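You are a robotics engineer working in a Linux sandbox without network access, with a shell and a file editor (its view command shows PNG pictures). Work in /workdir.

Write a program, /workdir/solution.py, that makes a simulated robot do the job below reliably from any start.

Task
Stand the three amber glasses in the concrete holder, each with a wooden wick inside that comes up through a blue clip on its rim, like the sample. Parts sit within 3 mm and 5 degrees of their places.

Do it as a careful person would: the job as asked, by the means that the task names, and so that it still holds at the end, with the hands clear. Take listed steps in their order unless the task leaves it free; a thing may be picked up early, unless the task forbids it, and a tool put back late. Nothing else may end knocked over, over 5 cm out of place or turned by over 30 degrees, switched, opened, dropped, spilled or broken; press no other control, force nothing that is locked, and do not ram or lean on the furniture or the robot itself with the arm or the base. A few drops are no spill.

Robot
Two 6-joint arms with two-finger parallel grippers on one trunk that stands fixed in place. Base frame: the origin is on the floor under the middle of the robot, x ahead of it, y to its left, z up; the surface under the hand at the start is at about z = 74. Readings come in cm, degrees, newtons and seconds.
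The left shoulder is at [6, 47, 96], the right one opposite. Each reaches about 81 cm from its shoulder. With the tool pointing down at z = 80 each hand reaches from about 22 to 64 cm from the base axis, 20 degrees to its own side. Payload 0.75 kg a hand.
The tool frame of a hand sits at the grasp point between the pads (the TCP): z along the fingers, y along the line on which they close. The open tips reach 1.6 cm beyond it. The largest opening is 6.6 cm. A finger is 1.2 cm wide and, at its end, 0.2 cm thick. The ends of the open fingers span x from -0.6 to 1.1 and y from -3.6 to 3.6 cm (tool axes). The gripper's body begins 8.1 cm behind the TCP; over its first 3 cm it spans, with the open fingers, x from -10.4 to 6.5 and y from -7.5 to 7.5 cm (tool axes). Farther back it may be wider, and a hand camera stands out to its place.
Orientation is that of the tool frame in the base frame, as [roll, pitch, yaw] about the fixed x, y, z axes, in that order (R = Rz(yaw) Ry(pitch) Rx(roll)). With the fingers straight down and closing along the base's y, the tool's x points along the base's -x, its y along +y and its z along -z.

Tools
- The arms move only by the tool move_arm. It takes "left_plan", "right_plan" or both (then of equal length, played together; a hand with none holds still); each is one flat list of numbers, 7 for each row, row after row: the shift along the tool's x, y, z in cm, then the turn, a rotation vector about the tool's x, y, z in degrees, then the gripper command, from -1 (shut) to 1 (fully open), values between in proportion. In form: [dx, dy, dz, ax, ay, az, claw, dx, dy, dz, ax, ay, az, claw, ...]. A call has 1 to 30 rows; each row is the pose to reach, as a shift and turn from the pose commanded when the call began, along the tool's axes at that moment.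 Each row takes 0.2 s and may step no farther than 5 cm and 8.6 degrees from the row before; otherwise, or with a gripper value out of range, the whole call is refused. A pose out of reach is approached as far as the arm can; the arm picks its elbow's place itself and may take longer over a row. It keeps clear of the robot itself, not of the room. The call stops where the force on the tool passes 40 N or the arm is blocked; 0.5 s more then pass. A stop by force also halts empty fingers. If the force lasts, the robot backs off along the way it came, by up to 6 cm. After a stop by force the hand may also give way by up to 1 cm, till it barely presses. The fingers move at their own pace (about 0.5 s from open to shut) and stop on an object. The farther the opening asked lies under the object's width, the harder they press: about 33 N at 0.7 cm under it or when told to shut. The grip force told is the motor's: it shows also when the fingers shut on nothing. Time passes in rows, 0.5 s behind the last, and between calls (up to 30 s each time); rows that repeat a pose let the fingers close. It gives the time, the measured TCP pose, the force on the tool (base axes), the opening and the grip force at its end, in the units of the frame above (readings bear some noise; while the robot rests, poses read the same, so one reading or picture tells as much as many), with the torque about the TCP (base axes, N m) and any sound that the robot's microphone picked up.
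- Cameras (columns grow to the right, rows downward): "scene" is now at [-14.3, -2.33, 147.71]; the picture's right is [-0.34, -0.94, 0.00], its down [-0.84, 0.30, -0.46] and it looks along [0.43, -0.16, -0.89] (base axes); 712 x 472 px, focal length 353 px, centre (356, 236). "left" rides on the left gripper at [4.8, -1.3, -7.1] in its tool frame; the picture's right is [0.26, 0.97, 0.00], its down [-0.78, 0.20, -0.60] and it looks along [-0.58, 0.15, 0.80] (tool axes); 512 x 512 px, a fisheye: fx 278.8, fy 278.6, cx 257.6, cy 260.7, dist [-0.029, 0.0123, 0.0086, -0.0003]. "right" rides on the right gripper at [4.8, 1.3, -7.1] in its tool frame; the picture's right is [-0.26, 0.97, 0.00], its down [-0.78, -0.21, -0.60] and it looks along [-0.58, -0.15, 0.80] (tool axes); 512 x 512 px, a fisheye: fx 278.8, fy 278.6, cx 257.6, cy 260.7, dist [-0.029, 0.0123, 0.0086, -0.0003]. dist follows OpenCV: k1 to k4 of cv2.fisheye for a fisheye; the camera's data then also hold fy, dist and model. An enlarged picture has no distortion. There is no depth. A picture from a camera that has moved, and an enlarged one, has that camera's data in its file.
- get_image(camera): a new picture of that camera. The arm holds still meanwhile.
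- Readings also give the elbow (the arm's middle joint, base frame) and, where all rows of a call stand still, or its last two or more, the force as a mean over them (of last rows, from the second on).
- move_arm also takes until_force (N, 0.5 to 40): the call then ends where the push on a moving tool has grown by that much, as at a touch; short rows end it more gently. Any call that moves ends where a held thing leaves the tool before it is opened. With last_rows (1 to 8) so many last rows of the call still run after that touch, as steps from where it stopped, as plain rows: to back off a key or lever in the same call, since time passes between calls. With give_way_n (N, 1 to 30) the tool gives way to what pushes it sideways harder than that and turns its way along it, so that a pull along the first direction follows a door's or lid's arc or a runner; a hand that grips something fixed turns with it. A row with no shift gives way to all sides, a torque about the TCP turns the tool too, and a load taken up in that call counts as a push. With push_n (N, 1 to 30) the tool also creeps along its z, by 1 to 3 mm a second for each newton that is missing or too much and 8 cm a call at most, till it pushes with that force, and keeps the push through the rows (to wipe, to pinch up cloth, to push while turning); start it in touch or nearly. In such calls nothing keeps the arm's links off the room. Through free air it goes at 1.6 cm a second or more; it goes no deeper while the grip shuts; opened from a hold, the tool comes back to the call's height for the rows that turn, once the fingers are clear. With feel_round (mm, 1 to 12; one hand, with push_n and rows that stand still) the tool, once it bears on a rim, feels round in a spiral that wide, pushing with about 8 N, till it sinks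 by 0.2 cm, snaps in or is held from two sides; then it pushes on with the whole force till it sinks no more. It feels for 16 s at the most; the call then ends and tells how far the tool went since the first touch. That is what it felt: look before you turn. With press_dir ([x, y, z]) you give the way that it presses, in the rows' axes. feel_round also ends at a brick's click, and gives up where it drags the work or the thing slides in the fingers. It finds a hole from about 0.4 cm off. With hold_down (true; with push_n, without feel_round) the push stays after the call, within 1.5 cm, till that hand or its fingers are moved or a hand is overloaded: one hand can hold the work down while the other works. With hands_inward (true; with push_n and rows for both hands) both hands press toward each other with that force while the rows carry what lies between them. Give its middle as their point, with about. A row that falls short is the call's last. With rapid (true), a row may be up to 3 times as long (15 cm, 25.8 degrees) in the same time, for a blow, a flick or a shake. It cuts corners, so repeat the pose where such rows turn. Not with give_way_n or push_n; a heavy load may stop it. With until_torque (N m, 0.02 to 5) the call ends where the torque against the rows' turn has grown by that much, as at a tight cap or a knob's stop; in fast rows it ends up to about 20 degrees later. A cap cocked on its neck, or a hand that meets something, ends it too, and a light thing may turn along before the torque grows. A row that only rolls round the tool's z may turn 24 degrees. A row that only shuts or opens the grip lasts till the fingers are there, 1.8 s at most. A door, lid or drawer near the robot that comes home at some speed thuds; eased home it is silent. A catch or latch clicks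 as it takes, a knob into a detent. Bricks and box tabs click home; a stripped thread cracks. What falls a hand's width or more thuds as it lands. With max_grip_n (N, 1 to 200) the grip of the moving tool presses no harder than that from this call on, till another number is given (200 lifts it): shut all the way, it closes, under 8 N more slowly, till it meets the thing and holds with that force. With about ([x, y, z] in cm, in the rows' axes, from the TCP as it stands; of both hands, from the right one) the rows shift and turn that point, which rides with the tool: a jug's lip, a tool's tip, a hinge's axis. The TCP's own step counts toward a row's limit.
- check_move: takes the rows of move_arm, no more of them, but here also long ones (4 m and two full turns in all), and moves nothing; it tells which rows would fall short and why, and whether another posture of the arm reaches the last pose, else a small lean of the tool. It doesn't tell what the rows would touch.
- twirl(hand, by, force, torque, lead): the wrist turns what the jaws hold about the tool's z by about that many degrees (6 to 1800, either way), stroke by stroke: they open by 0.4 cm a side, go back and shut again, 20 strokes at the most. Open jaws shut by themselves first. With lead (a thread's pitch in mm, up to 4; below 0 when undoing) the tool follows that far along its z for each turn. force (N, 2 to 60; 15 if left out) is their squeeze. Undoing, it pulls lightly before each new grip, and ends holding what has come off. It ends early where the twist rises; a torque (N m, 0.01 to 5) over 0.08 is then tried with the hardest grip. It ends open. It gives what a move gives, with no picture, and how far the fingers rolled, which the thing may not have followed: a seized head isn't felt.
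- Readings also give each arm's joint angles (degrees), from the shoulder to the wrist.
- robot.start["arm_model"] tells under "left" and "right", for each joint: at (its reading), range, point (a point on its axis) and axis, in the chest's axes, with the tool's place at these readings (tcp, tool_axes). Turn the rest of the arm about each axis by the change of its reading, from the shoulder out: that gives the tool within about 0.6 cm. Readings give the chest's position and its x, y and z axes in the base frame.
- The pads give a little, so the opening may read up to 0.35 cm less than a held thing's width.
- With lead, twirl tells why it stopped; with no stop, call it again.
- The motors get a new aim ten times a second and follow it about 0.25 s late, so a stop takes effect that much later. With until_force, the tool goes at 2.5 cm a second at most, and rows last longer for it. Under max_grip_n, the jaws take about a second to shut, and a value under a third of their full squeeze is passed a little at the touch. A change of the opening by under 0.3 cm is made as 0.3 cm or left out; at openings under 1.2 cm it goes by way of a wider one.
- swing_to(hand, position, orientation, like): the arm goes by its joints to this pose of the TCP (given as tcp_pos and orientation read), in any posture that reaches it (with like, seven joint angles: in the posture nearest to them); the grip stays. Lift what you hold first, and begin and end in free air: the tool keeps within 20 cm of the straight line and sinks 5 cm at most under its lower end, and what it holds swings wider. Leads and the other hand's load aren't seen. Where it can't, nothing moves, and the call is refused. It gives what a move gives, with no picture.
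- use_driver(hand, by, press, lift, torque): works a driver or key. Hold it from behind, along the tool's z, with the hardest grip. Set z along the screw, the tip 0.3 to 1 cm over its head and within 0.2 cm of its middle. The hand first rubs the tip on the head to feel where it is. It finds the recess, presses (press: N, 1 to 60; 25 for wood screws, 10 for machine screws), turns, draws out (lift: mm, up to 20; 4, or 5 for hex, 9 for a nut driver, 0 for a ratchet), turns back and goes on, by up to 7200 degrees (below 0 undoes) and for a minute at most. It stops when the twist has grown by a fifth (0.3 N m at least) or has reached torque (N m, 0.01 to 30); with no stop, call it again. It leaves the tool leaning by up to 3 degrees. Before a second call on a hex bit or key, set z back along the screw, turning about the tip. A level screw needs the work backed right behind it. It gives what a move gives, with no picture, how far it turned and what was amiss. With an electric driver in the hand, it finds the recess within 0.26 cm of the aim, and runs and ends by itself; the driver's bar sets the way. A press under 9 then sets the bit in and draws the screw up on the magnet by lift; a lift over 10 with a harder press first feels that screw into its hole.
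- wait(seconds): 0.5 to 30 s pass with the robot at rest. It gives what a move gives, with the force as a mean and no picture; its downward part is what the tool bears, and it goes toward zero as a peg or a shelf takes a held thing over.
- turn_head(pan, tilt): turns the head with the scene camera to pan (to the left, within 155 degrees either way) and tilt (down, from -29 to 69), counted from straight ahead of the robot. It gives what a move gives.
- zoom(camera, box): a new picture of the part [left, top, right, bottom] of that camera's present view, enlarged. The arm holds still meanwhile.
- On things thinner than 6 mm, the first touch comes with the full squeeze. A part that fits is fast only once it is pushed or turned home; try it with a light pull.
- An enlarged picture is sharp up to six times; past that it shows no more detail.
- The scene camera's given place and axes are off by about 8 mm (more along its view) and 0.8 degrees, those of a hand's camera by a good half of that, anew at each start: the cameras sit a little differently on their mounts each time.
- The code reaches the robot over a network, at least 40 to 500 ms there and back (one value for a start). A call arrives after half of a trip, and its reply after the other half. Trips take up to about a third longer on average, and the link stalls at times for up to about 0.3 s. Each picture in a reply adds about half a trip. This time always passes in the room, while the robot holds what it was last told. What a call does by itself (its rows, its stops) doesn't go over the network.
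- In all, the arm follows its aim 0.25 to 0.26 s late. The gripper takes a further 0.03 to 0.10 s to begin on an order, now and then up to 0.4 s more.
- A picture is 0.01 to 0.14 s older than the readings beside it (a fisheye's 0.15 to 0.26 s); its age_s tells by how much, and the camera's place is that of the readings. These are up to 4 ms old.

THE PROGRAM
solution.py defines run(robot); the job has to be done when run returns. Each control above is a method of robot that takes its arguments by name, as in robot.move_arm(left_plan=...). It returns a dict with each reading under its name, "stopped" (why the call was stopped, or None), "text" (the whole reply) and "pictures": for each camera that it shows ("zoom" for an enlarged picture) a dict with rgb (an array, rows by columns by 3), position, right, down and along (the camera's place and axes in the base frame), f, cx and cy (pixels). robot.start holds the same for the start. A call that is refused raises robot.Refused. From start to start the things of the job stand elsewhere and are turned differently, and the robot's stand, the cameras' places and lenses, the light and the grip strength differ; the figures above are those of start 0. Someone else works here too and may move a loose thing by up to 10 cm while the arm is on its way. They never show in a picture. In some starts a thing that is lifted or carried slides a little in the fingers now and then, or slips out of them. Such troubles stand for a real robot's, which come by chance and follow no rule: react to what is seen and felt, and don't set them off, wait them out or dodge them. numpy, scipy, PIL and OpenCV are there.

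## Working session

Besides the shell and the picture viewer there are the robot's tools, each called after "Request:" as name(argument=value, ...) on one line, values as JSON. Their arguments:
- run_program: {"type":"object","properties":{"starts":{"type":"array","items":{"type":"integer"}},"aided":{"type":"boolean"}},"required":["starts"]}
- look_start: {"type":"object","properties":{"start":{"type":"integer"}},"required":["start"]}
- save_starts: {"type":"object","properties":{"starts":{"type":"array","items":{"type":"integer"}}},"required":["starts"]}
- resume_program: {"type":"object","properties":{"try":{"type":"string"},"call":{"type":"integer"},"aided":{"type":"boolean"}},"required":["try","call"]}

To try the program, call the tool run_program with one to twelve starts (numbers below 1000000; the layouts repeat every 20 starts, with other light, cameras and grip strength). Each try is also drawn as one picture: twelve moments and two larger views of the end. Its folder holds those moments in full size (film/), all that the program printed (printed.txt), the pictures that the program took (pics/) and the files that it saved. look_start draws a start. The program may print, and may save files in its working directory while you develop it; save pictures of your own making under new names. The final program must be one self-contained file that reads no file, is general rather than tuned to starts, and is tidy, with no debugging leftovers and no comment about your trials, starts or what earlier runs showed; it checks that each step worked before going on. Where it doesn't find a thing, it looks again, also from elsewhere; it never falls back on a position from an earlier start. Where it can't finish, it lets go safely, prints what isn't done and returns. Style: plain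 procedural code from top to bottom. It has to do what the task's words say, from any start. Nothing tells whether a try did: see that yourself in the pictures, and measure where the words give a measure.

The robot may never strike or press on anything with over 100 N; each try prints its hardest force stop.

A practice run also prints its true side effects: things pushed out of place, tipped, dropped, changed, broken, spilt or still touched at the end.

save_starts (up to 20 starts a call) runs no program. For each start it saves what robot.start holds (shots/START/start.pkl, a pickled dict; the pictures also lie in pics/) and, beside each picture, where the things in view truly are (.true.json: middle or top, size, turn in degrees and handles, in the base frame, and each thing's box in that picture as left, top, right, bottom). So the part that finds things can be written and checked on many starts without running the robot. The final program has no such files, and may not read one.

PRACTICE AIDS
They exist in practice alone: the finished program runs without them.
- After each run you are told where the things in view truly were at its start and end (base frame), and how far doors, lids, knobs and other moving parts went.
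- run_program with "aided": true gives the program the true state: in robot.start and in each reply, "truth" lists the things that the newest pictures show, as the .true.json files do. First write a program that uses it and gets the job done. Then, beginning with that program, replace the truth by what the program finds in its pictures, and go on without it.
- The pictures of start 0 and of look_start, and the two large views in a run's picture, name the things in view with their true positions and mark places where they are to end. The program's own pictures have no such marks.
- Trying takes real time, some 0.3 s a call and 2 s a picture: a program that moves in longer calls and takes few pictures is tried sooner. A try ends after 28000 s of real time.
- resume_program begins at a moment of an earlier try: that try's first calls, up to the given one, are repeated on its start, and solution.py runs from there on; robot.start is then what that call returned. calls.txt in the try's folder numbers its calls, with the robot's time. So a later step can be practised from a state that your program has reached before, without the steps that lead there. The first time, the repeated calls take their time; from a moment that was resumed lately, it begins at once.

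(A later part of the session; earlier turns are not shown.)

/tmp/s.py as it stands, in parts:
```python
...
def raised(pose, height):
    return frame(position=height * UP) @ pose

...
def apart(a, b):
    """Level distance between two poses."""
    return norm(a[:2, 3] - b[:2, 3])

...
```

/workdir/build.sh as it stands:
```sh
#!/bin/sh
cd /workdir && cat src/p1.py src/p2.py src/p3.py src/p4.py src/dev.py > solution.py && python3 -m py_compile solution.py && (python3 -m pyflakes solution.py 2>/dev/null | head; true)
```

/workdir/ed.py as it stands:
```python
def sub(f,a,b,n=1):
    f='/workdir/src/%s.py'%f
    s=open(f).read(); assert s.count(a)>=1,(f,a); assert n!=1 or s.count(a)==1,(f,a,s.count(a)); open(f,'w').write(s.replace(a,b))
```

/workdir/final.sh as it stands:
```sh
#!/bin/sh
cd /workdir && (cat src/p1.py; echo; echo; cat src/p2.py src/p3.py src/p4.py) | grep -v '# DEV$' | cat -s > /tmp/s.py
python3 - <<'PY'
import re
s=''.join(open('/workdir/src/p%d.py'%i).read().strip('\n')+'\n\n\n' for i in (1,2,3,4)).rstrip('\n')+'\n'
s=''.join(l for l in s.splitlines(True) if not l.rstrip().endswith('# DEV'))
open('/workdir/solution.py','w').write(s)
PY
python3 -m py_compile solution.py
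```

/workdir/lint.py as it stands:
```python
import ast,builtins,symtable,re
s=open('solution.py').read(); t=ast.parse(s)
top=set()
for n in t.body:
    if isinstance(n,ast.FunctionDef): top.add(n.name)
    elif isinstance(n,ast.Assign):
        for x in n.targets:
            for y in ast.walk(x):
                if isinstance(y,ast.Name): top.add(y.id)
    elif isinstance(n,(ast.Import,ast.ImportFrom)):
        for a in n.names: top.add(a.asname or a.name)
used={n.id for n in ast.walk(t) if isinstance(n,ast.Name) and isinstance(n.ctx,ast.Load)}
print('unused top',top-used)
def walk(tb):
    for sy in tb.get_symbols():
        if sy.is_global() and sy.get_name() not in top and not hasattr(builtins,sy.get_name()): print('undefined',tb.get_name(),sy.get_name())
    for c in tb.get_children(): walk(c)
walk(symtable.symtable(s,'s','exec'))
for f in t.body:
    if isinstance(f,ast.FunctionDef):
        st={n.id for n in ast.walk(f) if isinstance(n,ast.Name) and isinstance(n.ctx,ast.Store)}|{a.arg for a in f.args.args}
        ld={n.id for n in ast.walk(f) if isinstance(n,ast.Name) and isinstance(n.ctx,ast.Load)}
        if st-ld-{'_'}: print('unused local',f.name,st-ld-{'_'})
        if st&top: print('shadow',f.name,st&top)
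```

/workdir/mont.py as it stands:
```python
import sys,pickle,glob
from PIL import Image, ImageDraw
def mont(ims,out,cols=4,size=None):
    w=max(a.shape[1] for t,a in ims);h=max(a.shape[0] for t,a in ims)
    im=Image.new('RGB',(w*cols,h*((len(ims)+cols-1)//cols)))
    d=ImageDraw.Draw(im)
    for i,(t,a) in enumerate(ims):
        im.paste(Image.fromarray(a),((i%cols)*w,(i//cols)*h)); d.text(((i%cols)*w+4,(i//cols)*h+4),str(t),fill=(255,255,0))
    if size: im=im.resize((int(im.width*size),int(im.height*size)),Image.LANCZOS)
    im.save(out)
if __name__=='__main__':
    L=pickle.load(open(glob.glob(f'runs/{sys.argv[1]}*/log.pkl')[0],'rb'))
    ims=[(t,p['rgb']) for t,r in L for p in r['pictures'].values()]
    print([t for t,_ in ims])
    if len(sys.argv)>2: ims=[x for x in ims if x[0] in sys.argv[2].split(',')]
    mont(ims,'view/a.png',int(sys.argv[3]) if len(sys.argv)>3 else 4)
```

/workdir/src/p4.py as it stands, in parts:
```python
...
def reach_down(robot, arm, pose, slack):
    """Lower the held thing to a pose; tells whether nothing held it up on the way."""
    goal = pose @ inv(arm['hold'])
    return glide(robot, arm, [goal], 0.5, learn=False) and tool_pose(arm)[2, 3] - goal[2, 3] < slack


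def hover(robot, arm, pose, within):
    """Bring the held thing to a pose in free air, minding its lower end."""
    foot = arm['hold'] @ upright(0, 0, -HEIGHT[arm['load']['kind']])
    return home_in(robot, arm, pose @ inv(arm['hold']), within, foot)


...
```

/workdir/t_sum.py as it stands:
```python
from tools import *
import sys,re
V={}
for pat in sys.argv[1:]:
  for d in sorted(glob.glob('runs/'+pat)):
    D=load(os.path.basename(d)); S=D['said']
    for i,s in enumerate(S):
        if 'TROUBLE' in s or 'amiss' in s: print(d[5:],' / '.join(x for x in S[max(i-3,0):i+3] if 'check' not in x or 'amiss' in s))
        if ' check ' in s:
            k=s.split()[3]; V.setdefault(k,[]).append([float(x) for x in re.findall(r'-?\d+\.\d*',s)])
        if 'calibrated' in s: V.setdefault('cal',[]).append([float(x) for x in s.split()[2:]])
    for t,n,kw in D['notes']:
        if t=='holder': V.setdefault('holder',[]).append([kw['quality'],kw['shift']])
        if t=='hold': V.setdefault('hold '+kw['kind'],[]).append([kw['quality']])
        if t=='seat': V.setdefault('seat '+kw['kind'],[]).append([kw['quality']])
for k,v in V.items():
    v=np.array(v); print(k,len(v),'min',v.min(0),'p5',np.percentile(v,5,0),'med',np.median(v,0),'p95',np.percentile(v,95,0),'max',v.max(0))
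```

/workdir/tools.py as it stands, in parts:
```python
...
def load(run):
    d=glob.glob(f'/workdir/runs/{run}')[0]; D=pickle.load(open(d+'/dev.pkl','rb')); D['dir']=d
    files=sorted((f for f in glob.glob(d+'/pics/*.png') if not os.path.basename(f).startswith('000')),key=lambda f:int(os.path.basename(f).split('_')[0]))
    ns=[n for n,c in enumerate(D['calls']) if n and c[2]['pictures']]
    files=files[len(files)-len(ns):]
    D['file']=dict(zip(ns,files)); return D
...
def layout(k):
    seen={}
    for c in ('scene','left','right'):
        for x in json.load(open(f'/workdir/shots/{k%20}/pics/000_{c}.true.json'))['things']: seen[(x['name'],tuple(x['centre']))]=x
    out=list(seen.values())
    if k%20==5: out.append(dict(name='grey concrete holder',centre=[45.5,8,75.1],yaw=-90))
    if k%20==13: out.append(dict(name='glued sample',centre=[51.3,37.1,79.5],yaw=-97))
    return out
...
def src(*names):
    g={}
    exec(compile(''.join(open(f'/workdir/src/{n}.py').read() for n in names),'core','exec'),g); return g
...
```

```bash
cd /workdir && cat > t_bud.py <<'EOF'
from tools import *
import sys,re
g=src('p1','p2','p3'); inv=np.linalg.inv
rows={'clip':[],'wick':[],'glass':[]}
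def near(T,name,p):
    c=[t for t in T if t['name']==name]
    if not c: return None
    t=min(c,key=lambda t:np.linalg.norm(np.array(t['centre'][:2])-p[:2]))
    q=np.array(t['centre'][:2],float)
    if np.linalg.norm(q-p[:2])>1.5: return None
    if 'clip' in name: q=q+.61*np.array([np.sin(np.radians(t['yaw'])),-np.cos(np.radians(t['yaw']))])
    return q
NAME=dict(clip='blue centring clip',wick='wooden wick',glass='amber glass')
for pat in sys.argv[1:]:
  for d in sorted(glob.glob('runs/'+pat)):
    D=load(os.path.basename(d))
    for tag,n,kw in D['notes']:
        if tag!='down': continue
        arm=kw['arm']; kind=arm['load']['kind']; goal=kw['goal']@arm['hold']
        if kind not in rows or goal[2,3]<{'clip':82,'wick':84.5,'glass':80.6}[kind]: continue
        at=g['tool_pose'](arm)@arm['hold']
        nxt=[k for k in range(n+1,len(D['calls'])) if D['calls'][k][0]=='get_image'][0]
        T=D['calls'][nxt][2].get('truth') or []
        T0=D['calls'][n][2].get('truth') or []
        p,gl=near(T,NAME[kind],goal[:3,3]),near(T,NAME['glass'],goal[:3,3]); p0=near(T0,NAME[kind],goal[:3,3])
        if p is None or gl is None: continue
        if kind=='glass':
            h=layout(int(d.split('start')[1])); h=[x for x in h if 'holder' in x['name']][0]['centre']
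            gl=min([np.array([h[0],h[1]+k]) for k in(-8.2,0,8.2)],key=lambda c:np.linalg.norm(c-p))
        s=[x for x in D['said'] if x.split()[0]==str(nxt) and ' check ' in x and ' '+kind+' ' in x]
        vis=[float(x) for x in re.findall(r'-?\d+\.\d*',s[0].split('[')[1])][:2] if s else [np.nan]*2
        az,tilt,_=g['hand_angles'](g['tool_pose'](arm)); R=g['turn'](2,-az)[:2,:2]; sd=np.array([1,arm['side']])
        f=lambda v:R@np.array(v)*sd
        rows[kind].append(np.r_[f((at-goal)[:2,3]),(at-goal)[2,3],f(p0-gl if p0 is not None else [np.nan]*2),f(p-gl),f(vis),f(goal[:2,3]-gl),tilt/10]*10)
for k,r in rows.items():
    r=np.array(r); print(k,len(r),'  read(fw,side,z) | true before release | true after | seen | goal-true glass | tilt')
    print(' mean',np.nanmean(r,0)); print(' sd  ',np.nanstd(r,0))
    ok=~np.isnan(r).any(1) if k!='glass' else np.ones(len(r),bool)
    for a,b,n in((0,5,'read~after'),(3,5,'before~after'),(7,5,'seen~after'),(9,5,'goal~after')):
        print('  ',n,[round(np.corrcoef(r[ok,a+j],r[ok,b+j])[0,1],2) for j in(0,1)],'sd diff',np.std(r[ok,a:a+2]-r[ok,b:b+2],0))
    print('  dist pct 50/90/max',np.percentile(np.linalg.norm(r[:,5:7],axis=1),[50,90,100]))
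EOF
python3 t_bud.py '017*' '019*' '029*' 2>&1 | grep -v Warn
```

```text
  print(' mean',np.nanmean(r,0)); print(' sd  ',np.nanstd(r,0))
  var = nanvar(a, axis=axis, dtype=dtype, out=out, ddof=ddof,
clip 53   read(fw,side,z) | true before release | true after | seen | goal-true glass | tilt
 mean [ 1.47 -0.03  0.93  1.12  0.01  0.2  -0.07  0.45 -0.17  0.08 -0.08 15.89]
 sd   [0.5  0.75 0.5  0.59 0.88 0.76 0.84 0.74 0.71 3.56 3.47 8.83]
   read~after [np.float64(-0.28), np.float64(0.04)] sd diff [1.03 1.12]
   before~after [np.float64(0.12), np.float64(0.17)] sd diff [0.91 1.12]
   seen~after [np.float64(0.8), np.float64(0.87)] sd diff [0.47 0.42]
   goal~after [np.float64(0.33), np.float64(-0.19)] sd diff [3.41 3.76]
  dist pct 50/90/max [1.08 1.71 2.79]
wick 54   read(fw,side,z) | true before release | true after | seen | goal-true glass | tilt
 mean [ 0.06 -0.06  3.44 -0.24 -0.12  0.36 -0.23  0.93 -0.28  0.6  -0.17 20.21]
 sd   [ 0.39  0.34  0.71  0.83  0.62  0.76  0.66  0.72  0.58  3.71  3.55 10.65]
   read~after [np.float64(0.43), np.float64(0.56)] sd diff [0.69 0.54]
   before~after [np.float64(0.66), np.float64(0.66)] sd diff [0.66 0.53]
   seen~after [np.float64(0.8), np.float64(0.81)] sd diff [0.47 0.39]
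   goal~after [np.float64(0.13), np.float64(-0.16)] sd diff [3.69 3.72]
  dist pct 50/90/max [1.   1.41 2.24]
glass 56   read(fw,side,z) | true before release | true after | seen | goal-true glass | tilt
 mean [ 0.52 -0.01  1.34 -0.35 -0.03 -0.6   0.07   nan   nan -0.25  0.12 14.76]
 sd   [ 0.39  0.46  0.58  0.65  0.74  0.7   0.58   nan   nan  3.63  3.89 10.04]
   read~after [np.float64(0.32), np.float64(0.44)] sd diff [0.68 0.56]
   before~after [np.float64(0.7), np.float64(0.77)] sd diff [0.52 0.47]
   seen~after [np.float64(nan), np.float64(nan)] sd diff [nan nan]
   goal~after [np.float64(0.01), np.float64(0.17)] sd diff [3.69 3.83]
  dist pct 50/90/max [1.   1.41 1.41]
```

```bash
cd /workdir && python3 - <<'EOF'
from tools import *
import re,collections
C=collections.Counter(); tl=collections.Counter(); seen=[]
for pat in ('017*','019*','029*'):
  for d in sorted(glob.glob('runs/'+pat)):
    D=load(os.path.basename(d))
    for c in D['calls']:
        for l in c[2].get('text','').split('\n'):
            if re.search('sound|click|thud|heard',l): C[re.sub(r'[\d.]+','#',l)[:90]]+=1
        for k in c[2]:
            if 'sound' in k and c[2][k]: C[k+str(c[2][k])[:50]]+=1
    last={}
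    for c in D['calls'][-14:]:
        for t in c[2].get('truth') or []:
            if t['name'] in('amber glass','wooden wick','blue centring clip'): last[(t['name'],round(t['centre'][1]/4))]=t
    for t in last.values(): tl[(t['name'],t['tilt'])]+=1
    for s in D['said']:
        if ' check ' in s and ' clip ' in s:
            v=[float(x) for x in re.findall(r'-?\d+\.\d*',s)]
            if v[0]>.55: seen.append(np.hypot(v[3],v[4]))
print(C); print(sorted(tl.items())); print(len(seen),np.percentile(seen,[50,75,90,95,100]))
EOF
```

```text
Counter()
[(('amber glass', 0), 56), (('amber glass', 90), 1), (('blue centring clip', 0), 57), (('blue centring clip', 1), 1), (('blue centring clip', 4), 1), (('blue centring clip', 6), 1), (('wooden wick', 0), 55), (('wooden wick', 1), 2)]
111 [0.1  0.13 0.19 0.2  0.34]
```

```bash
cd /workdir && python3 - <<'EOF'
from tools import *
import re
for pat in ('017*','019*','029*'):
  for d in sorted(glob.glob('runs/'+pat)):
    D=load(os.path.basename(d)); last={}
    for c in D['calls'][-14:]:
        for t in c[2].get('truth') or []:
            if t['name'] in('amber glass','wooden wick','blue centring clip'): last[(t['name'],round(t['centre'][1]/4))]=t
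    bad=[t for t in last.values() if t['tilt']>=1]
    if bad: print(d,[(t['name'],t['centre'],t['tilt'],t['foot_top_z']) for t in bad])
    for s in D['said']:
        if ' check ' in s and ' clip ' in s:
            v=[float(x) for x in re.findall(r'-?\d+\.\d*',s)]
            if v[2]>2 or np.hypot(v[3],v[4])>.2 or abs(v[5]-1.4)>.13: print('   ',d[5:],s)
EOF
```

```text
    017_start10 208  check 1 clip 0.89 end 0.97 lean 0.7 [0.2  0.03 1.31]
    017_start10 333  check 2 clip 0.94 end 0.74 lean 0.3 [-0.1   0.05  1.61]
    017_start14 321  check 1 clip 0.73 end 0.97 lean 1.5 [ 0.28 -0.2   1.28]
runs/017_start15 [('wooden wick', [50.6, 3.0, 80.5], 1, [75.8, 85.2])]
    017_start15 305  check 1 clip 0.73 end 0.97 lean 0.2 [ 0.26 -0.2   1.32]
    017_start17 323  check 1 clip 0.93 end 0.98 lean 0.8 [ 0.21 -0.14  1.28]
runs/017_start9 [('blue centring clip', [51.3, 6.2, 81.5], 4, [80.1, 82.8])]
    019_start112 353  check 1 clip 0.95 end 0.95 lean 0.9 [ 0.29 -0.07  1.17]
runs/019_start113 [('blue centring clip', [55.0, 10.0, 81.4], 6, [80.0, 82.9])]
    019_start113 389  check 2 clip 0.95 end 0.95 lean 0.1 [0.08 0.02 1.23]
runs/019_start116 [('wooden wick', [45.5, 11.3, 80.5], 1, [75.8, 85.1])]
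runs/019_start118 [('amber glass', [46.9, 26.3, 76.5], 90, [73.8, 79.3])]
    019_start119 331  check 2 clip 0.96 end 0.79 lean 0.2 [ 0.05 -0.06  1.55]
    029_start17 334  check 0 clip 0.86 end 0.97 lean 1.2 [0.22 0.02 1.28]
    029_start4 277  check 2 clip 0.92 end 0.97 lean 0.5 [0.01 0.02 1.58]
runs/029_start9 [('blue centring clip', [51.0, 5.9, 81.3], 1, [80.2, 82.4])]
```

```bash
cd /workdir && python3 - <<'EOF'
from tools import *
for r,p in(('017_start9',(51.3,6.2)),('019_start113',(55,10))):
    D=load(r); N=len(D['calls']); print(r,N, [n for t,n,k in D['notes'] if t in('down','entry')][-2:])
    for n in range(N-22,N):
        c=D['calls'][n]
        ts=[t for t in c[2].get('truth') or [] if 'clip' in t['name'] and np.hypot(t['centre'][0]-p[0],t['centre'][1]-p[1])<2.5]
        print('  ',n,c[0],[(t['centre'],t['yaw'],t['tilt']) for t in ts])
EOF
```

```text
017_start9 281 [264, 267]
   259 move_arm [([50.9, 5.9, 87.0], -130.0, 1)]
   260 move_arm [([51.0, 5.9, 86.5], -130.0, 0)]
   261 move_arm [([51.0, 6.0, 85.5], -130.0, 1)]
   262 move_arm [([50.9, 5.9, 87.2], -130.0, 0)]
   263 move_arm [([50.9, 5.9, 86.5], -130.0, 1)]
   264 move_arm [([51.0, 5.9, 85.8], -130.0, 0)]
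   265 move_arm [([51.1, 5.8, 84.1], -130.0, 0)]
   266 move_arm [([51.0, 5.8, 83.0], -130.0, 1)]
   267 move_arm [([51.1, 5.8, 81.3], -130.0, 1)]
   268 move_arm [([51.3, 6.2, 81.5], -129.0, 4)]
   269 move_arm [([50.9, 5.9, 81.3], -128.0, 0)]
   270 move_arm [([50.9, 5.9, 81.3], -128.0, 0)]
   271 get_image [([50.9, 5.9, 81.3], -128.0, 0)]
   272 move_arm [([50.9, 5.9, 81.3], -128.0, 0)]
   273 move_arm [([50.9, 5.9, 81.3], -128.0, 0)]
   274 get_image [([50.9, 5.9, 81.3], -128.0, 0)]
   275 move_arm [([50.9, 5.9, 81.3], -128.0, 0)]
   276 get_image [([50.9, 5.9, 81.3], -128.0, 0)]
   277 move_arm [([50.9, 5.9, 81.3], -128.0, 0)]
   278 move_arm [([50.9, 5.9, 81.3], -128.0, 0)]
   279 get_image [([50.9, 5.9, 81.3], -128.0, 0)]
   280 move_arm [([50.9, 5.9, 81.3], -128.0, 0)]
019_start113 391 [374, 377]
   369 move_arm []
   370 get_image []
   371 move_arm [([55.3, 10.9, 87.1], 140.0, 0)]
   372 get_image [([55.3, 10.9, 87.1], 140.0, 0)]
   373 move_arm [([55.2, 10.8, 86.5], 140.0, 0)]
   374 move_arm [([55.2, 10.8, 85.7], 140.0, 0)]
   375 move_arm [([55.3, 10.8, 83.9], 140.0, 0)]
   376 move_arm [([55.1, 10.8, 83.0], 140.0, 0)]
   377 move_arm [([55.3, 10.6, 81.3], 139.0, 1)]
   378 move_arm [([55.0, 10.0, 81.4], 139.0, 6)]
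   379 move_arm [([55.0, 10.8, 81.3], 140.0, 0)]
   380 move_arm [([55.0, 10.8, 81.3], 140.0, 0)]
   381 get_image [([55.0, 10.8, 81.3], 140.0, 0)]
   382 move_arm [([55.0, 10.8, 81.3], 140.0, 0)]
   383 move_arm [([55.0, 10.8, 81.3], 140.0, 0)]
   384 get_image [([55.0, 10.8, 81.3], 140.0, 0)]
   385 move_arm [([55.0, 10.8, 81.3], 140.0, 0)]
   386 move_arm [([55.0, 10.8, 81.3], 140.0, 0)]
   387 get_image [([55.0, 10.8, 81.3], 140.0, 0)]
   388 move_arm [([55.0, 10.8, 81.3], 140.0, 0)]
   389 get_image [([55.0, 10.8, 81.3], 140.0, 0)]
   390 move_arm [([55.0, 10.8, 81.3], 140.0, 0)]
```

```bash
cd /workdir && python3 - <<'EOF'
from ed import sub
sub('p4','''    if not (reach_down(robot, arm, raised(entry, -1.3), 0.8) and reach_down(robot, arm, raised(place, 1.8), 0.8)):
        return False
    if kind == 'wick':
        return hover(robot, arm, raised(place, 0.3), 0.07)
    return reach_down(robot, arm, raised(place, -0.4), 0.9)
''','''    # Wick and clip are centred just short of their seats: a hand that bears on them would jolt them as it opens.
    return (reach_down(robot, arm, raised(entry, -1.3), 0.8) and reach_down(robot, arm, raised(place, 1.8), 0.8)
            and hover(robot, arm, raised(place, 0.3 if kind == 'wick' else 0.2), 0.07))
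''')
sub('p4',"apart(hub, rim) < 0.4 and","apart(hub, rim) < 0.3 and")
EOF
./build.sh
```

```text
(no output)
```

Request:
run_program(starts=[9,10,14,15,112,113], aided=true)

```text
start 9: the program ran to its end; ended at 740 s after 284 calls; force stops 0; side effects: none; picture: runs/031_start9/film.png
truly, at the start (base frame, cm): amber glass middle [37.3, 12.8, 76.9], turned 171.0 degrees; wooden wick middle [43.2, -24.8, 79.4], turned -61.0 degrees; blue centring clip middle [53.7, 23.1, 75.1], turned -26.0 degrees; amber glass middle [34.5, 23.4, 76.9], turned 22.0 degrees; wooden wick middle [44.7, -28.7, 79.4], turned -81.0 degrees; blue centring clip middle [34.9, -21.9, 75.1], turned 93.0 degrees; amber glass middle [36.7, -11.2, 76.9], turned -105.0 degrees; wooden wick middle [46.2, -32.6, 79.4], turned -54.0 degrees; blue centring clip middle [36.8, -0.3, 75.1], turned 93.0 degrees; wick rack middle [44.7, -28.7, 74.9], turned -69.0 degrees; grey concrete holder middle [50.5, -2.0, 75.1], turned -90.0 degrees; desk socket switch middle [62.3, -30.5, 77.0], turned to 12.0 degrees (shut -12.0, open 12.0); warming table plug middle [62.6, -34.7, 78.0], turned 90.0 degrees; glued sample middle [49.3, 33.4, 79.5], turned -98.0 degrees
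truly, at the end (base frame, cm): amber glass middle [50.5, -10.1, 78.1], turned 152.0 degrees; wooden wick middle [50.4, 6.3, 80.4], turned -130.0 degrees; blue centring clip middle [50.9, 5.9, 81.3], turned -131.0 degrees; amber glass middle [50.4, 6.3, 78.1], turned 11.0 degrees; wooden wick middle [50.4, -2.1, 80.4], turned -129.0 degrees; blue centring clip middle [50.1, -9.7, 81.3], turned 40.0 degrees; amber glass middle [50.4, -2.0, 78.1], turned -104.0 degrees; wooden wick middle [50.4, -10.2, 80.4], turned 40.0 degrees; blue centring clip middle [49.9, -1.7, 81.3], turned 49.0 degrees; wick rack middle [44.5, -28.7, 74.9], turned -69.0 degrees; glued sample middle [49.3, 33.4, 79.5], turned -98.0 degrees; warming table plug middle [62.6, -34.7, 78.0], turned 90.0 degrees; desk socket switch middle [62.3, -30.5, 77.0], turned to 12.0 degrees (shut -12.0, open 12.0); gift box lid middle [65.0, 29.5, 77.1], turned 86.0 degrees; brown gift box middle [65.0, 29.5, 75.7], turned 86.0 degrees
truly, parts that move: desk socket switch turns from -12 (shut) to 12 (open) degrees: 12 at the start, 12 to 12 on the way, 12 at the end; brown clothes peg jaw turns from 0 (shut) to 12 (open) degrees: -0 at the start, -0 to -0 on the way, -0 at the end
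calls 284 cpu 25

start 10: the program ran to its end; ended at 753 s after 320 calls; force stops 0; side effects: none; picture: runs/031_start10/film.png
truly, at the start (base frame, cm): amber glass middle [33.6, 37.3, 76.9], turned -165.0 degrees; wooden wick middle [50.1, -15.1, 79.4], turned -92.0 degrees; blue centring clip middle [36.0, -7.6, 75.1], turned 60.0 degrees; amber glass middle [28.5, 14.1, 76.9], turned 89.0 degrees; wooden wick middle [49.4, -19.2, 79.4], turned -112.0 degrees; blue centring clip middle [35.2, -16.9, 75.1], turned 66.0 degrees; amber glass middle [34.4, 22.6, 76.9], turned 19.0 degrees; wooden wick middle [48.7, -23.4, 79.4], turned -85.0 degrees; blue centring clip middle [39.8, -32.8, 75.1], turned 170.0 degrees; grey concrete holder middle [45.5, 3.0, 75.1], turned -90.0 degrees; glued sample middle [44.7, 31.4, 79.5], turned -91.0 degrees; wick rack middle [49.4, -19.2, 74.9], turned -100.0 degrees; green felt pad middle [58.0, 15.0, 75.1]; black bottle cap middle [66.0, 21.0, 83.2], turned 74.0 degrees; desk socket switch middle [57.3, -25.5, 77.0], turned to 12.0 degrees (shut -12.0, open 12.0); warming table plug middle [57.6, -29.7, 78.0], turned 90.0 degrees
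truly, at the end (base frame, cm): amber glass middle [45.5, 11.2, 78.1], turned 165.0 degrees; wooden wick middle [45.6, 3.0, 80.4], turned -130.0 degrees; blue centring clip middle [46.0, 11.6, 81.3], turned -40.0 degrees; amber glass middle [45.5, -5.3, 78.1], turned 79.0 degrees; wooden wick middle [45.5, -5.2, 80.5], turned -130.0 degrees; blue centring clip middle [45.1, 3.4, 81.3], turned 50.0 degrees; amber glass middle [45.5, 3.0, 78.1], turned 9.0 degrees; wooden wick middle [45.6, 11.2, 80.4], turned -40.0 degrees; blue centring clip middle [46.0, -5.7, 81.3], turned -130.0 degrees; glued sample middle [44.7, 31.4, 79.5], turned -91.0 degrees; warming table plug middle [57.6, -29.7, 78.0], turned 90.0 degrees; gift box lid middle [60.0, 34.5, 77.1], turned 86.0 degrees; desk socket switch middle [57.3, -25.5, 77.0], turned to 12.0 degrees (shut -12.0, open 12.0); brown gift box middle [60.0, 34.5, 75.7], turned 86.0 degrees; wick rack middle [49.3, -19.4, 74.9], turned -99.0 degrees; black bottle cap middle [66.0, 21.0, 83.2], turned 74.0 degrees
truly, parts that move: desk socket switch turns from -12 (shut) to 12 (open) degrees: 12 at the start, 12 to 12 on the way, 12 at the end; brown clothes peg jaw turns from 0 (shut) to 12 (open) degrees: -0 at the start, -0 to -0 on the way, -0 at the end; scale tare key slides from 0 (shut) to 2 (open) mm: -0 at the start, -0 to -0 on the way, -0 at the end; scale power key slides from 0 (shut) to 2 (open) mm: -0 at the start, -0 to -0 on the way, -0 at the end
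38 TROUBLE
calls 320 cpu 33

start 14: the program ran to its end; ended at 772 s after 326 calls; force stops 0; side effects: none; picture: runs/031_start14/film.png
truly, at the start (base frame, cm): amber glass middle [53.5, 21.8, 76.9], turned -135.0 degrees; wooden wick middle [46.4, -20.1, 79.4], turned -65.0 degrees; blue centring clip middle [40.4, 3.5, 75.1], turned 155.0 degrees; amber glass middle [42.6, 21.8, 76.9], turned -37.0 degrees; wooden wick middle [47.7, -24.1, 79.4], turned -85.0 degrees; blue centring clip middle [39.0, -8.2, 75.1], turned 57.0 degrees; amber glass middle [32.1, 18.6, 76.9], turned 7.0 degrees; wooden wick middle [49.0, -28.1, 79.4], turned -58.0 degrees; blue centring clip middle [36.8, -31.3, 75.1], turned -65.0 degrees; wick rack middle [47.7, -24.1, 74.9], turned -73.0 degrees; desk socket switch middle [62.3, -25.5, 77.0], turned to 12.0 degrees (shut -12.0, open 12.0); warming table plug middle [62.6, -29.7, 78.0], turned 90.0 degrees; grey concrete holder middle [50.5, 3.0, 75.1], turned -90.0 degrees
truly, at the end (base frame, cm): amber glass middle [50.5, 11.3, 78.1], turned -115.0 degrees; wooden wick middle [50.5, 11.2, 80.5], turned -39.0 degrees; blue centring clip middle [51.0, 2.7, 81.3], turned -130.0 degrees; amber glass middle [50.5, -5.1, 78.1], turned -17.0 degrees; wooden wick middle [50.5, -5.0, 80.4], turned -140.0 degrees; blue centring clip middle [50.1, -4.6, 81.3], turned 40.0 degrees; amber glass middle [50.4, 3.1, 78.1], turned -13.0 degrees; wooden wick middle [50.5, 3.2, 80.4], turned 50.0 degrees; blue centring clip middle [50.9, 11.8, 81.3], turned -39.0 degrees; glued sample middle [44.0, 38.0, 79.5], turned -97.0 degrees; wick rack middle [47.6, -24.2, 74.9], turned -73.0 degrees; warming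 table plug middle [62.6, -29.7, 78.0], turned 90.0 degrees; gift box lid middle [65.0, 34.5, 77.1], turned 86.0 degrees; desk socket switch middle [62.3, -25.5, 77.0], turned to 12.0 degrees (shut -12.0, open 12.0); brown gift box middle [65.0, 34.5, 75.7], turned 86.0 degrees
truly, parts that move: desk socket switch turns from -12 (shut) to 12 (open) degrees: 12 at the start, 12 to 12 on the way, 12 at the end; brown clothes peg jaw turns from 0 (shut) to 12 (open) degrees: -0 at the start, -0 to -0 on the way, -0 at the end
calls 326 cpu 29

start 15: the program ran to its end; ended at 803 s after 335 calls; force stops 0; side effects: none; picture: runs/031_start15/film.png
truly, at the start (base frame, cm): amber glass middle [49.8, 26.3, 76.9], turned 154.0 degrees; wooden wick middle [48.0, -16.2, 79.4], turned -96.0 degrees; blue centring clip middle [40.0, -6.0, 75.1], turned -148.0 degrees; amber glass middle [39.1, 17.0, 76.9], turned -7.0 degrees; wooden wick middle [47.0, -20.3, 79.4], turned -116.0 degrees; blue centring clip middle [43.3, -37.2, 75.1], turned -65.0 degrees; amber glass middle [37.7, 34.0, 76.9], turned -54.0 degrees; wooden wick middle [45.9, -24.4, 79.4], turned -89.0 degrees; blue centring clip middle [38.1, -15.8, 75.1], turned 161.0 degrees; wick rack middle [47.0, -20.3, 74.9], turned -104.0 degrees; grey concrete holder middle [50.5, 3.0, 75.1], turned -90.0 degrees; glued sample middle [51.2, 37.3, 79.5], turned -100.0 degrees; green felt pad middle [63.0, 15.0, 75.1]; black bottle cap middle [71.0, 21.0, 83.2], turned 74.0 degrees; gift box lid middle [65.0, 34.5, 77.1], turned 86.0 degrees; desk socket switch middle [62.3, -25.5, 77.0], turned to 12.0 degrees (shut -12.0, open 12.0)
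truly, at the end (base frame, cm): amber glass middle [50.6, 11.3, 78.1], turned 130.0 degrees; wooden wick middle [50.6, 11.3, 80.4], turned -40.0 degrees; blue centring clip middle [51.0, 2.5, 81.3], turned -131.0 degrees; amber glass middle [50.4, -5.1, 78.1], turned 12.0 degrees; wooden wick middle [50.5, 3.0, 80.4], turned -130.0 degrees; blue centring clip middle [51.0, 11.8, 81.3], turned -39.0 degrees; amber glass middle [50.5, 2.9, 78.1], turned -43.0 degrees; wooden wick middle [50.5, -5.2, 80.4], turned -140.0 degrees; blue centring clip middle [50.8, -5.6, 81.3], turned -140.0 degrees; glued sample middle [51.2, 37.3, 79.5], turned -100.0 degrees; wick rack middle [46.7, -20.2, 74.9], turned -105.0 degrees; warming table plug middle [62.6, -29.7, 78.0], turned 90.0 degrees; gift box lid middle [65.0, 34.5, 77.1], turned 86.0 degrees; desk socket switch middle [62.3, -25.5, 77.0], turned to 12.0 degrees (shut -12.0, open 12.0); brown gift box middle [65.0, 34.5, 75.7], turned 86.0 degrees
truly, parts that move: desk socket switch turns from -12 (shut) to 12 (open) degrees: 12 at the start, 12 to 12 on the way, 12 at the end; white clothes peg jaw turns from 0 (shut) to 12 (open) degrees: -0 at the start, -0 to -0 on the way, -0 at the end; brown clothes peg jaw turns from 0 (shut) to 12 (open) degrees: -0 at the start, -0 to -0 on the way, -0 at the end; scale tare key slides from 0 (shut) to 2 (open) mm: -0 at the start, -0 to -0 on the way, -0 at the end
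57 TROUBLE
calls 335 cpu 34

start 112: the program ran to its end; ended at 859 s after 379 calls; force stops 0; side effects: none; picture: runs/031_start112/film.png
truly, at the start (base frame, cm): amber glass middle [53.8, 30.2, 76.9], turned -90.0 degrees; wooden wick middle [50.8, -7.7, 79.4], turned -64.0 degrees; blue centring clip middle [46.8, 3.2, 75.1], turned 102.0 degrees; amber glass middle [44.4, 24.3, 76.9], turned -32.0 degrees; wooden wick middle [52.1, -11.7, 79.4], turned -84.0 degrees; blue centring clip middle [41.4, -5.7, 75.1], turned 174.0 degrees; amber glass middle [42.7, 44.1, 76.9], turned 122.0 degrees; wooden wick middle [53.4, -15.7, 79.4], turned -57.0 degrees; blue centring clip middle [48.8, -26.1, 75.1], turned -107.0 degrees; wick rack middle [52.1, -11.7, 74.9], turned -72.0 degrees; grey concrete holder middle [55.5, 13.0, 75.1], turned -90.0 degrees; glued sample middle [54.2, 41.5, 79.5], turned -87.0 degrees; desk socket switch middle [67.3, -15.5, 77.0], turned to 12.0 degrees (shut -12.0, open 12.0); warming table plug middle [67.6, -19.7, 78.0], turned 90.0 degrees; green felt pad middle [68.0, 25.0, 75.1]
truly, at the end (base frame, cm): amber glass middle [55.5, 21.3, 78.1], turned -90.0 degrees; wooden wick middle [55.5, 21.4, 80.4], turned -30.0 degrees; blue centring clip middle [55.1, 4.4, 81.3], turned 141.0 degrees; amber glass middle [55.4, 4.9, 78.1], turned -14.0 degrees; wooden wick middle [55.5, 4.8, 80.4], turned -40.0 degrees; blue centring clip middle [55.1, 12.6, 81.3], turned 150.0 degrees; amber glass middle [55.5, 13.1, 78.1], turned 92.0 degrees; wooden wick middle [55.5, 13.1, 80.4], turned -30.0 degrees; blue centring clip middle [55.8, 21.9, 81.3], turned -30.0 degrees; glued sample middle [54.2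, 41.5, 79.5], turned -87.0 degrees; wick rack middle [51.7, -12.0, 74.9], turned -72.0 degrees; gift box lid middle [70.0, 44.5, 77.1], turned 86.0 degrees
truly, parts that move: desk socket switch turns from -12 (shut) to 12 (open) degrees: 12 at the start, 12 to 12 on the way, 12 at the end; brown clothes peg jaw turns from 0 (shut) to 12 (open) degrees: -0 at the start, -0 to -0 on the way, -0 at the end
calls 379 cpu 37

start 113: the program ran to its end; ended at 870 s after 375 calls; force stops 0; side effects: none; picture: runs/031_start113/film.png
truly, at the start (base frame, cm): amber glass middle [53.7, 27.4, 76.9], turned -112.0 degrees; wooden wick middle [56.2, -14.3, 79.4], turned -82.0 degrees; blue centring clip middle [42.7, -25.4, 75.1], turned 80.0 degrees; amber glass middle [46.8, 6.2, 76.9], turned 162.0 degrees; wooden wick middle [56.2, -18.5, 79.4], turned -102.0 degrees; blue centring clip middle [44.6, -3.7, 75.1], turned -93.0 degrees; amber glass middle [38.3, 17.2, 76.9], turned -60.0 degrees; wooden wick middle [56.2, -22.7, 79.4], turned -75.0 degrees; blue centring clip middle [55.6, -31.8, 75.1], turned 40.0 degrees; grey concrete holder middle [55.5, 3.0, 75.1], turned -90.0 degrees; wick rack middle [56.2, -18.5, 74.9], turned -90.0 degrees; glued sample middle [51.2, 37.1, 79.5], turned -97.0 degrees; warming table plug middle [67.6, -29.7, 78.0], turned 90.0 degrees; desk socket switch middle [67.3, -25.5, 77.0], turned to 12.0 degrees (shut -12.0, open 12.0)
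truly, at the end (base frame, cm): amber glass middle [55.4, 11.3, 78.1], turned 158.0 degrees; wooden wick middle [55.6, 11.3, 80.4], turned -39.0 degrees; blue centring clip middle [55.1, 10.8, 81.3], turned 140.0 degrees; amber glass middle [55.4, -5.2, 78.1], turned 142.0 degrees; wooden wick middle [55.6, -5.1, 80.5], turned -140.0 degrees; blue centring clip middle [55.9, 3.6, 81.3], turned -40.0 degrees; amber glass middle [55.5, 3.1, 78.1], turned -91.0 degrees; blue centring clip middle [55.0, -4.7, 81.3], turned 39.0 degrees; glued sample middle [51.2, 37.1, 79.5], turned -97.0 degrees; wick rack middle [56.1, -18.8, 74.9], turned -89.0 degrees; warming table plug middle [67.6, -29.7, 78.0], turned 90.0 degrees; gift box lid middle [70.0, 34.5, 77.1], turned 86.0 degrees; desk socket switch middle [67.3, -25.5, 77.0], turned to 12.0 degrees (shut -12.0, open 12.0)
truly, parts that move: desk socket switch turns from -12 (shut) to 12 (open) degrees: 12 at the start, 12 to 12 on the way, 12 at the end; scale power key slides from 0 (shut) to 2 (open) mm: -0 at the start, -0 to -0 on the way, -0 at the end; brown clothes peg jaw turns from 0 (shut) to 12 (open) degrees: -0 at the start, -0 to -0 on the way, -0 at the end; scale tare key slides from 0 (shut) to 2 (open) mm: -0 at the start, -0 to -0 on the way, -0 at the end
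302 TROUBLE
calls 375 cpu 34
```

```bash
cd /workdir; python3 t_bud.py '031*' 2>&1 | grep -v "Warn\|nan" | head -8; python3 t_sum.py '031*'; python3 - <<'EOF'
from tools import *
import re
seen=[]
for d in sorted(glob.glob('runs/031*')):
    D=load(os.path.basename(d)); last={}
    for s in D['said']:
        if ' check ' in s and ' clip ' in s:
            v=[float(x) for x in re.findall(r'-?\d+\.\d*',s)]; seen.append(np.hypot(v[3],v[4]))
    out=[]
    for t,n,k in D['notes']:
        if t=='down' and k['arm']['load']['kind']=='clip' and k['goal'][2,3]>80:
            p=(k['goal']@k['arm']['hold'])[:3,3]
            out.append([(x['centre'][2],x['tilt']) for m in(n,n+1,n+2) for x in D['calls'][m][2]['truth'] if 'clip' in x['name'] and np.hypot(*(x['centre'][:2]-p[:2]))<2])
    print(d,out)
    if '113' in d: print([(x['centre'],x['tilt']) for c in D['calls'][-12:] for x in c[2].get('truth') or [] if 'wooden' in x['name'] and abs(x['centre'][1]-3)<2][-1:])
print(len(seen),np.percentile(seen,[50,75,90,95,100]))
EOF
```

```text
clip 18   read(fw,side,z) | true before release | true after | seen | goal-true glass | tilt
 mean [ 0.2  -0.03  2.49  0.16 -0.26  0.1  -0.27  0.26 -0.28  0.97  0.56 18.8 ]
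 sd   [0.29 0.2  0.84 0.54 0.51 0.54 0.41 0.43 0.51 3.89 2.8  6.74]
   read~after [np.float64(0.22), np.float64(0.41)] sd diff [0.55 0.38]
   before~after [np.float64(0.63), np.float64(0.49)] sd diff [0.46 0.48]
   seen~after [np.float64(0.53), np.float64(0.67)] sd diff [0.48 0.39]
   goal~after [np.float64(0.13), np.float64(0.03)] sd diff [3.86 2.82]
  dist pct 50/90/max [0.54 1.14 1.33]
031_start10 28 calibrated 10 9 31 / 35 glass [28. 14.] right 25 0 0 / 38 TROUBLE / 42 survey 3 3 3 sample 1 / 44 glass [34. 23.] left 15 0 1
031_start113 299 clip [ 43. -25.] right 0 0 None / 302 TROUBLE / 306 survey 0 0 1 sample 1
031_start15 34 glass [39. 17.] left 35 0 0 / 54 glass [38. 34.] left 20 0 1 / 57 TROUBLE / 60 survey 2 3 3 sample 1
cal 6 min [ 9.  9. 18.] p5 [ 9.25  9.   18.  ] med [10. 10. 23.] p95 [10.   10.   29.25] max [10. 10. 31.]
rim 77 min [ 0.6   0.1  -0.24] p5 [ 0.7   0.3  -0.16] med [ 0.86  1.1  -0.03] p95 [0.97 2.42 0.12] max [0.98 3.6  0.27]
wick 20 min [ 0.63 -0.01 -0.19] p5 [ 0.68 -0.   -0.07] med [0.74 0.08 0.02] p95 [0.81 0.21 0.16] max [0.9  0.26 0.18]
clip 38 min [ 0.73  0.64  0.2  -0.03 -0.16  1.21] p5 [ 0.81  0.78  0.2  -0.03 -0.09  1.25] med [0.93 0.94 0.6  0.04 0.   1.4 ] p95 [0.94 0.98 1.3  0.21 0.06 1.45] max [0.95 0.99 2.5  0.25 0.08 1.49]
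holder 9 min [0.6 0. ] p5 [0.63 0.  ] med [0.77 0.  ] p95 [0.82 0.16] max [0.83 0.17]
hold glass 36 min [0.54] p5 [0.57] med [0.8] p95 [0.9] max [0.9]
seat glass 18 min [0.73] p5 [0.73] med [0.83] p95 [0.89] max [0.91]
hold wick 52 min [0.78] p5 [0.85] med [0.93] p95 [0.97] max [0.98]
seat wick 18 min [0.68] p5 [0.7] med [0.93] p95 [0.97] max [0.97]
hold clip 44 min [0.81] p5 [0.85] med [0.92] p95 [0.96] max [0.96]
seat clip 18 min [0.55] p5 [0.67] med [0.85] p95 [0.94] max [0.94]
runs/031_start10 [[(81.5, 1), (81.3, 1), (81.3, 0)], [(81.6, 1), (81.3, 0), (81.3, 0)], [(81.6, 1), (81.3, 0), (81.3, 0)]]
runs/031_start112 [[(81.5, 1), (81.3, 0), (81.3, 0)], [(81.4, 1), (81.3, 0), (81.3, 0)], [(81.4, 1), (81.3, 0), (81.3, 0)]]
runs/031_start113 [[(81.3, 1), (81.3, 0), (81.3, 0)], [(81.5, 1), (81.3, 0), (81.3, 0)], [(81.5, 0), (81.3, 0), (81.3, 0)]]
[([55.5, 3.1, 80.4], 0)]
runs/031_start14 [[(81.4, 0), (81.3, 0), (81.3, 0)], [(81.5, 1), (81.3, 0), (81.3, 0)], [(81.4, 1), (81.3, 0), (81.3, 0)]]
runs/031_start15 [[(81.4, 1), (81.3, 0), (81.3, 0)], [(81.4, 0), (81.3, 0), (81.3, 0)], [(81.4, 0), (81.3, 0), (81.3, 0)]]
runs/031_start9 [[(81.5, 1), (81.3, 0), (81.3, 0)], [(81.3, 0), (81.3, 0), (81.3, 0)], [(81.6, 1), (81.3, 0), (81.3, 0)]]
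38 [0.07 0.11 0.14 0.23 0.29]
```

```bash
cd /workdir && mkdir -p old/v5 && cp src/p?.py old/v5/ && ./final.sh && python3 lint.py && awk 'length>120' solution.py | wc -l && grep -c "DEV\|truth\|pickle\|open(" solution.py; diff old/final_030.py solution.py; md5sum solution.py
```

```text
unused top {'run'}
undefined top kind
0
0
1148c1148
<     return 2 + (apart(hub, rim) < 0.4 and abs(hub[2, 3] - rim[2, 3] - CLIP_ON_RIM) < 0.3 and lean_of(hub) < 4.5)
---
>     return 2 + (apart(hub, rim) < 0.3 and abs(hub[2, 3] - rim[2, 3] - CLIP_ON_RIM) < 0.3 and lean_of(hub) < 4.5)
1332,1336c1332,1334
<     if not (reach_down(robot, arm, raised(entry, -1.3), 0.8) and reach_down(robot, arm, raised(place, 1.8), 0.8)):
<         return False
<     if kind == 'wick':
<         return hover(robot, arm, raised(place, 0.3), 0.07)
<     return reach_down(robot, arm, raised(place, -0.4), 0.9)
---
>     # Wick and clip are centred just short of their seats: a hand that bears on them would jolt them as it opens.
>     return (reach_down(robot, arm, raised(entry, -1.3), 0.8) and reach_down(robot, arm, raised(place, 1.8), 0.8)
>             and hover(robot, arm, raised(place, 0.3 if kind == 'wick' else 0.2), 0.07))
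3fd633564c56439e713a32c043346399  solution.py
```

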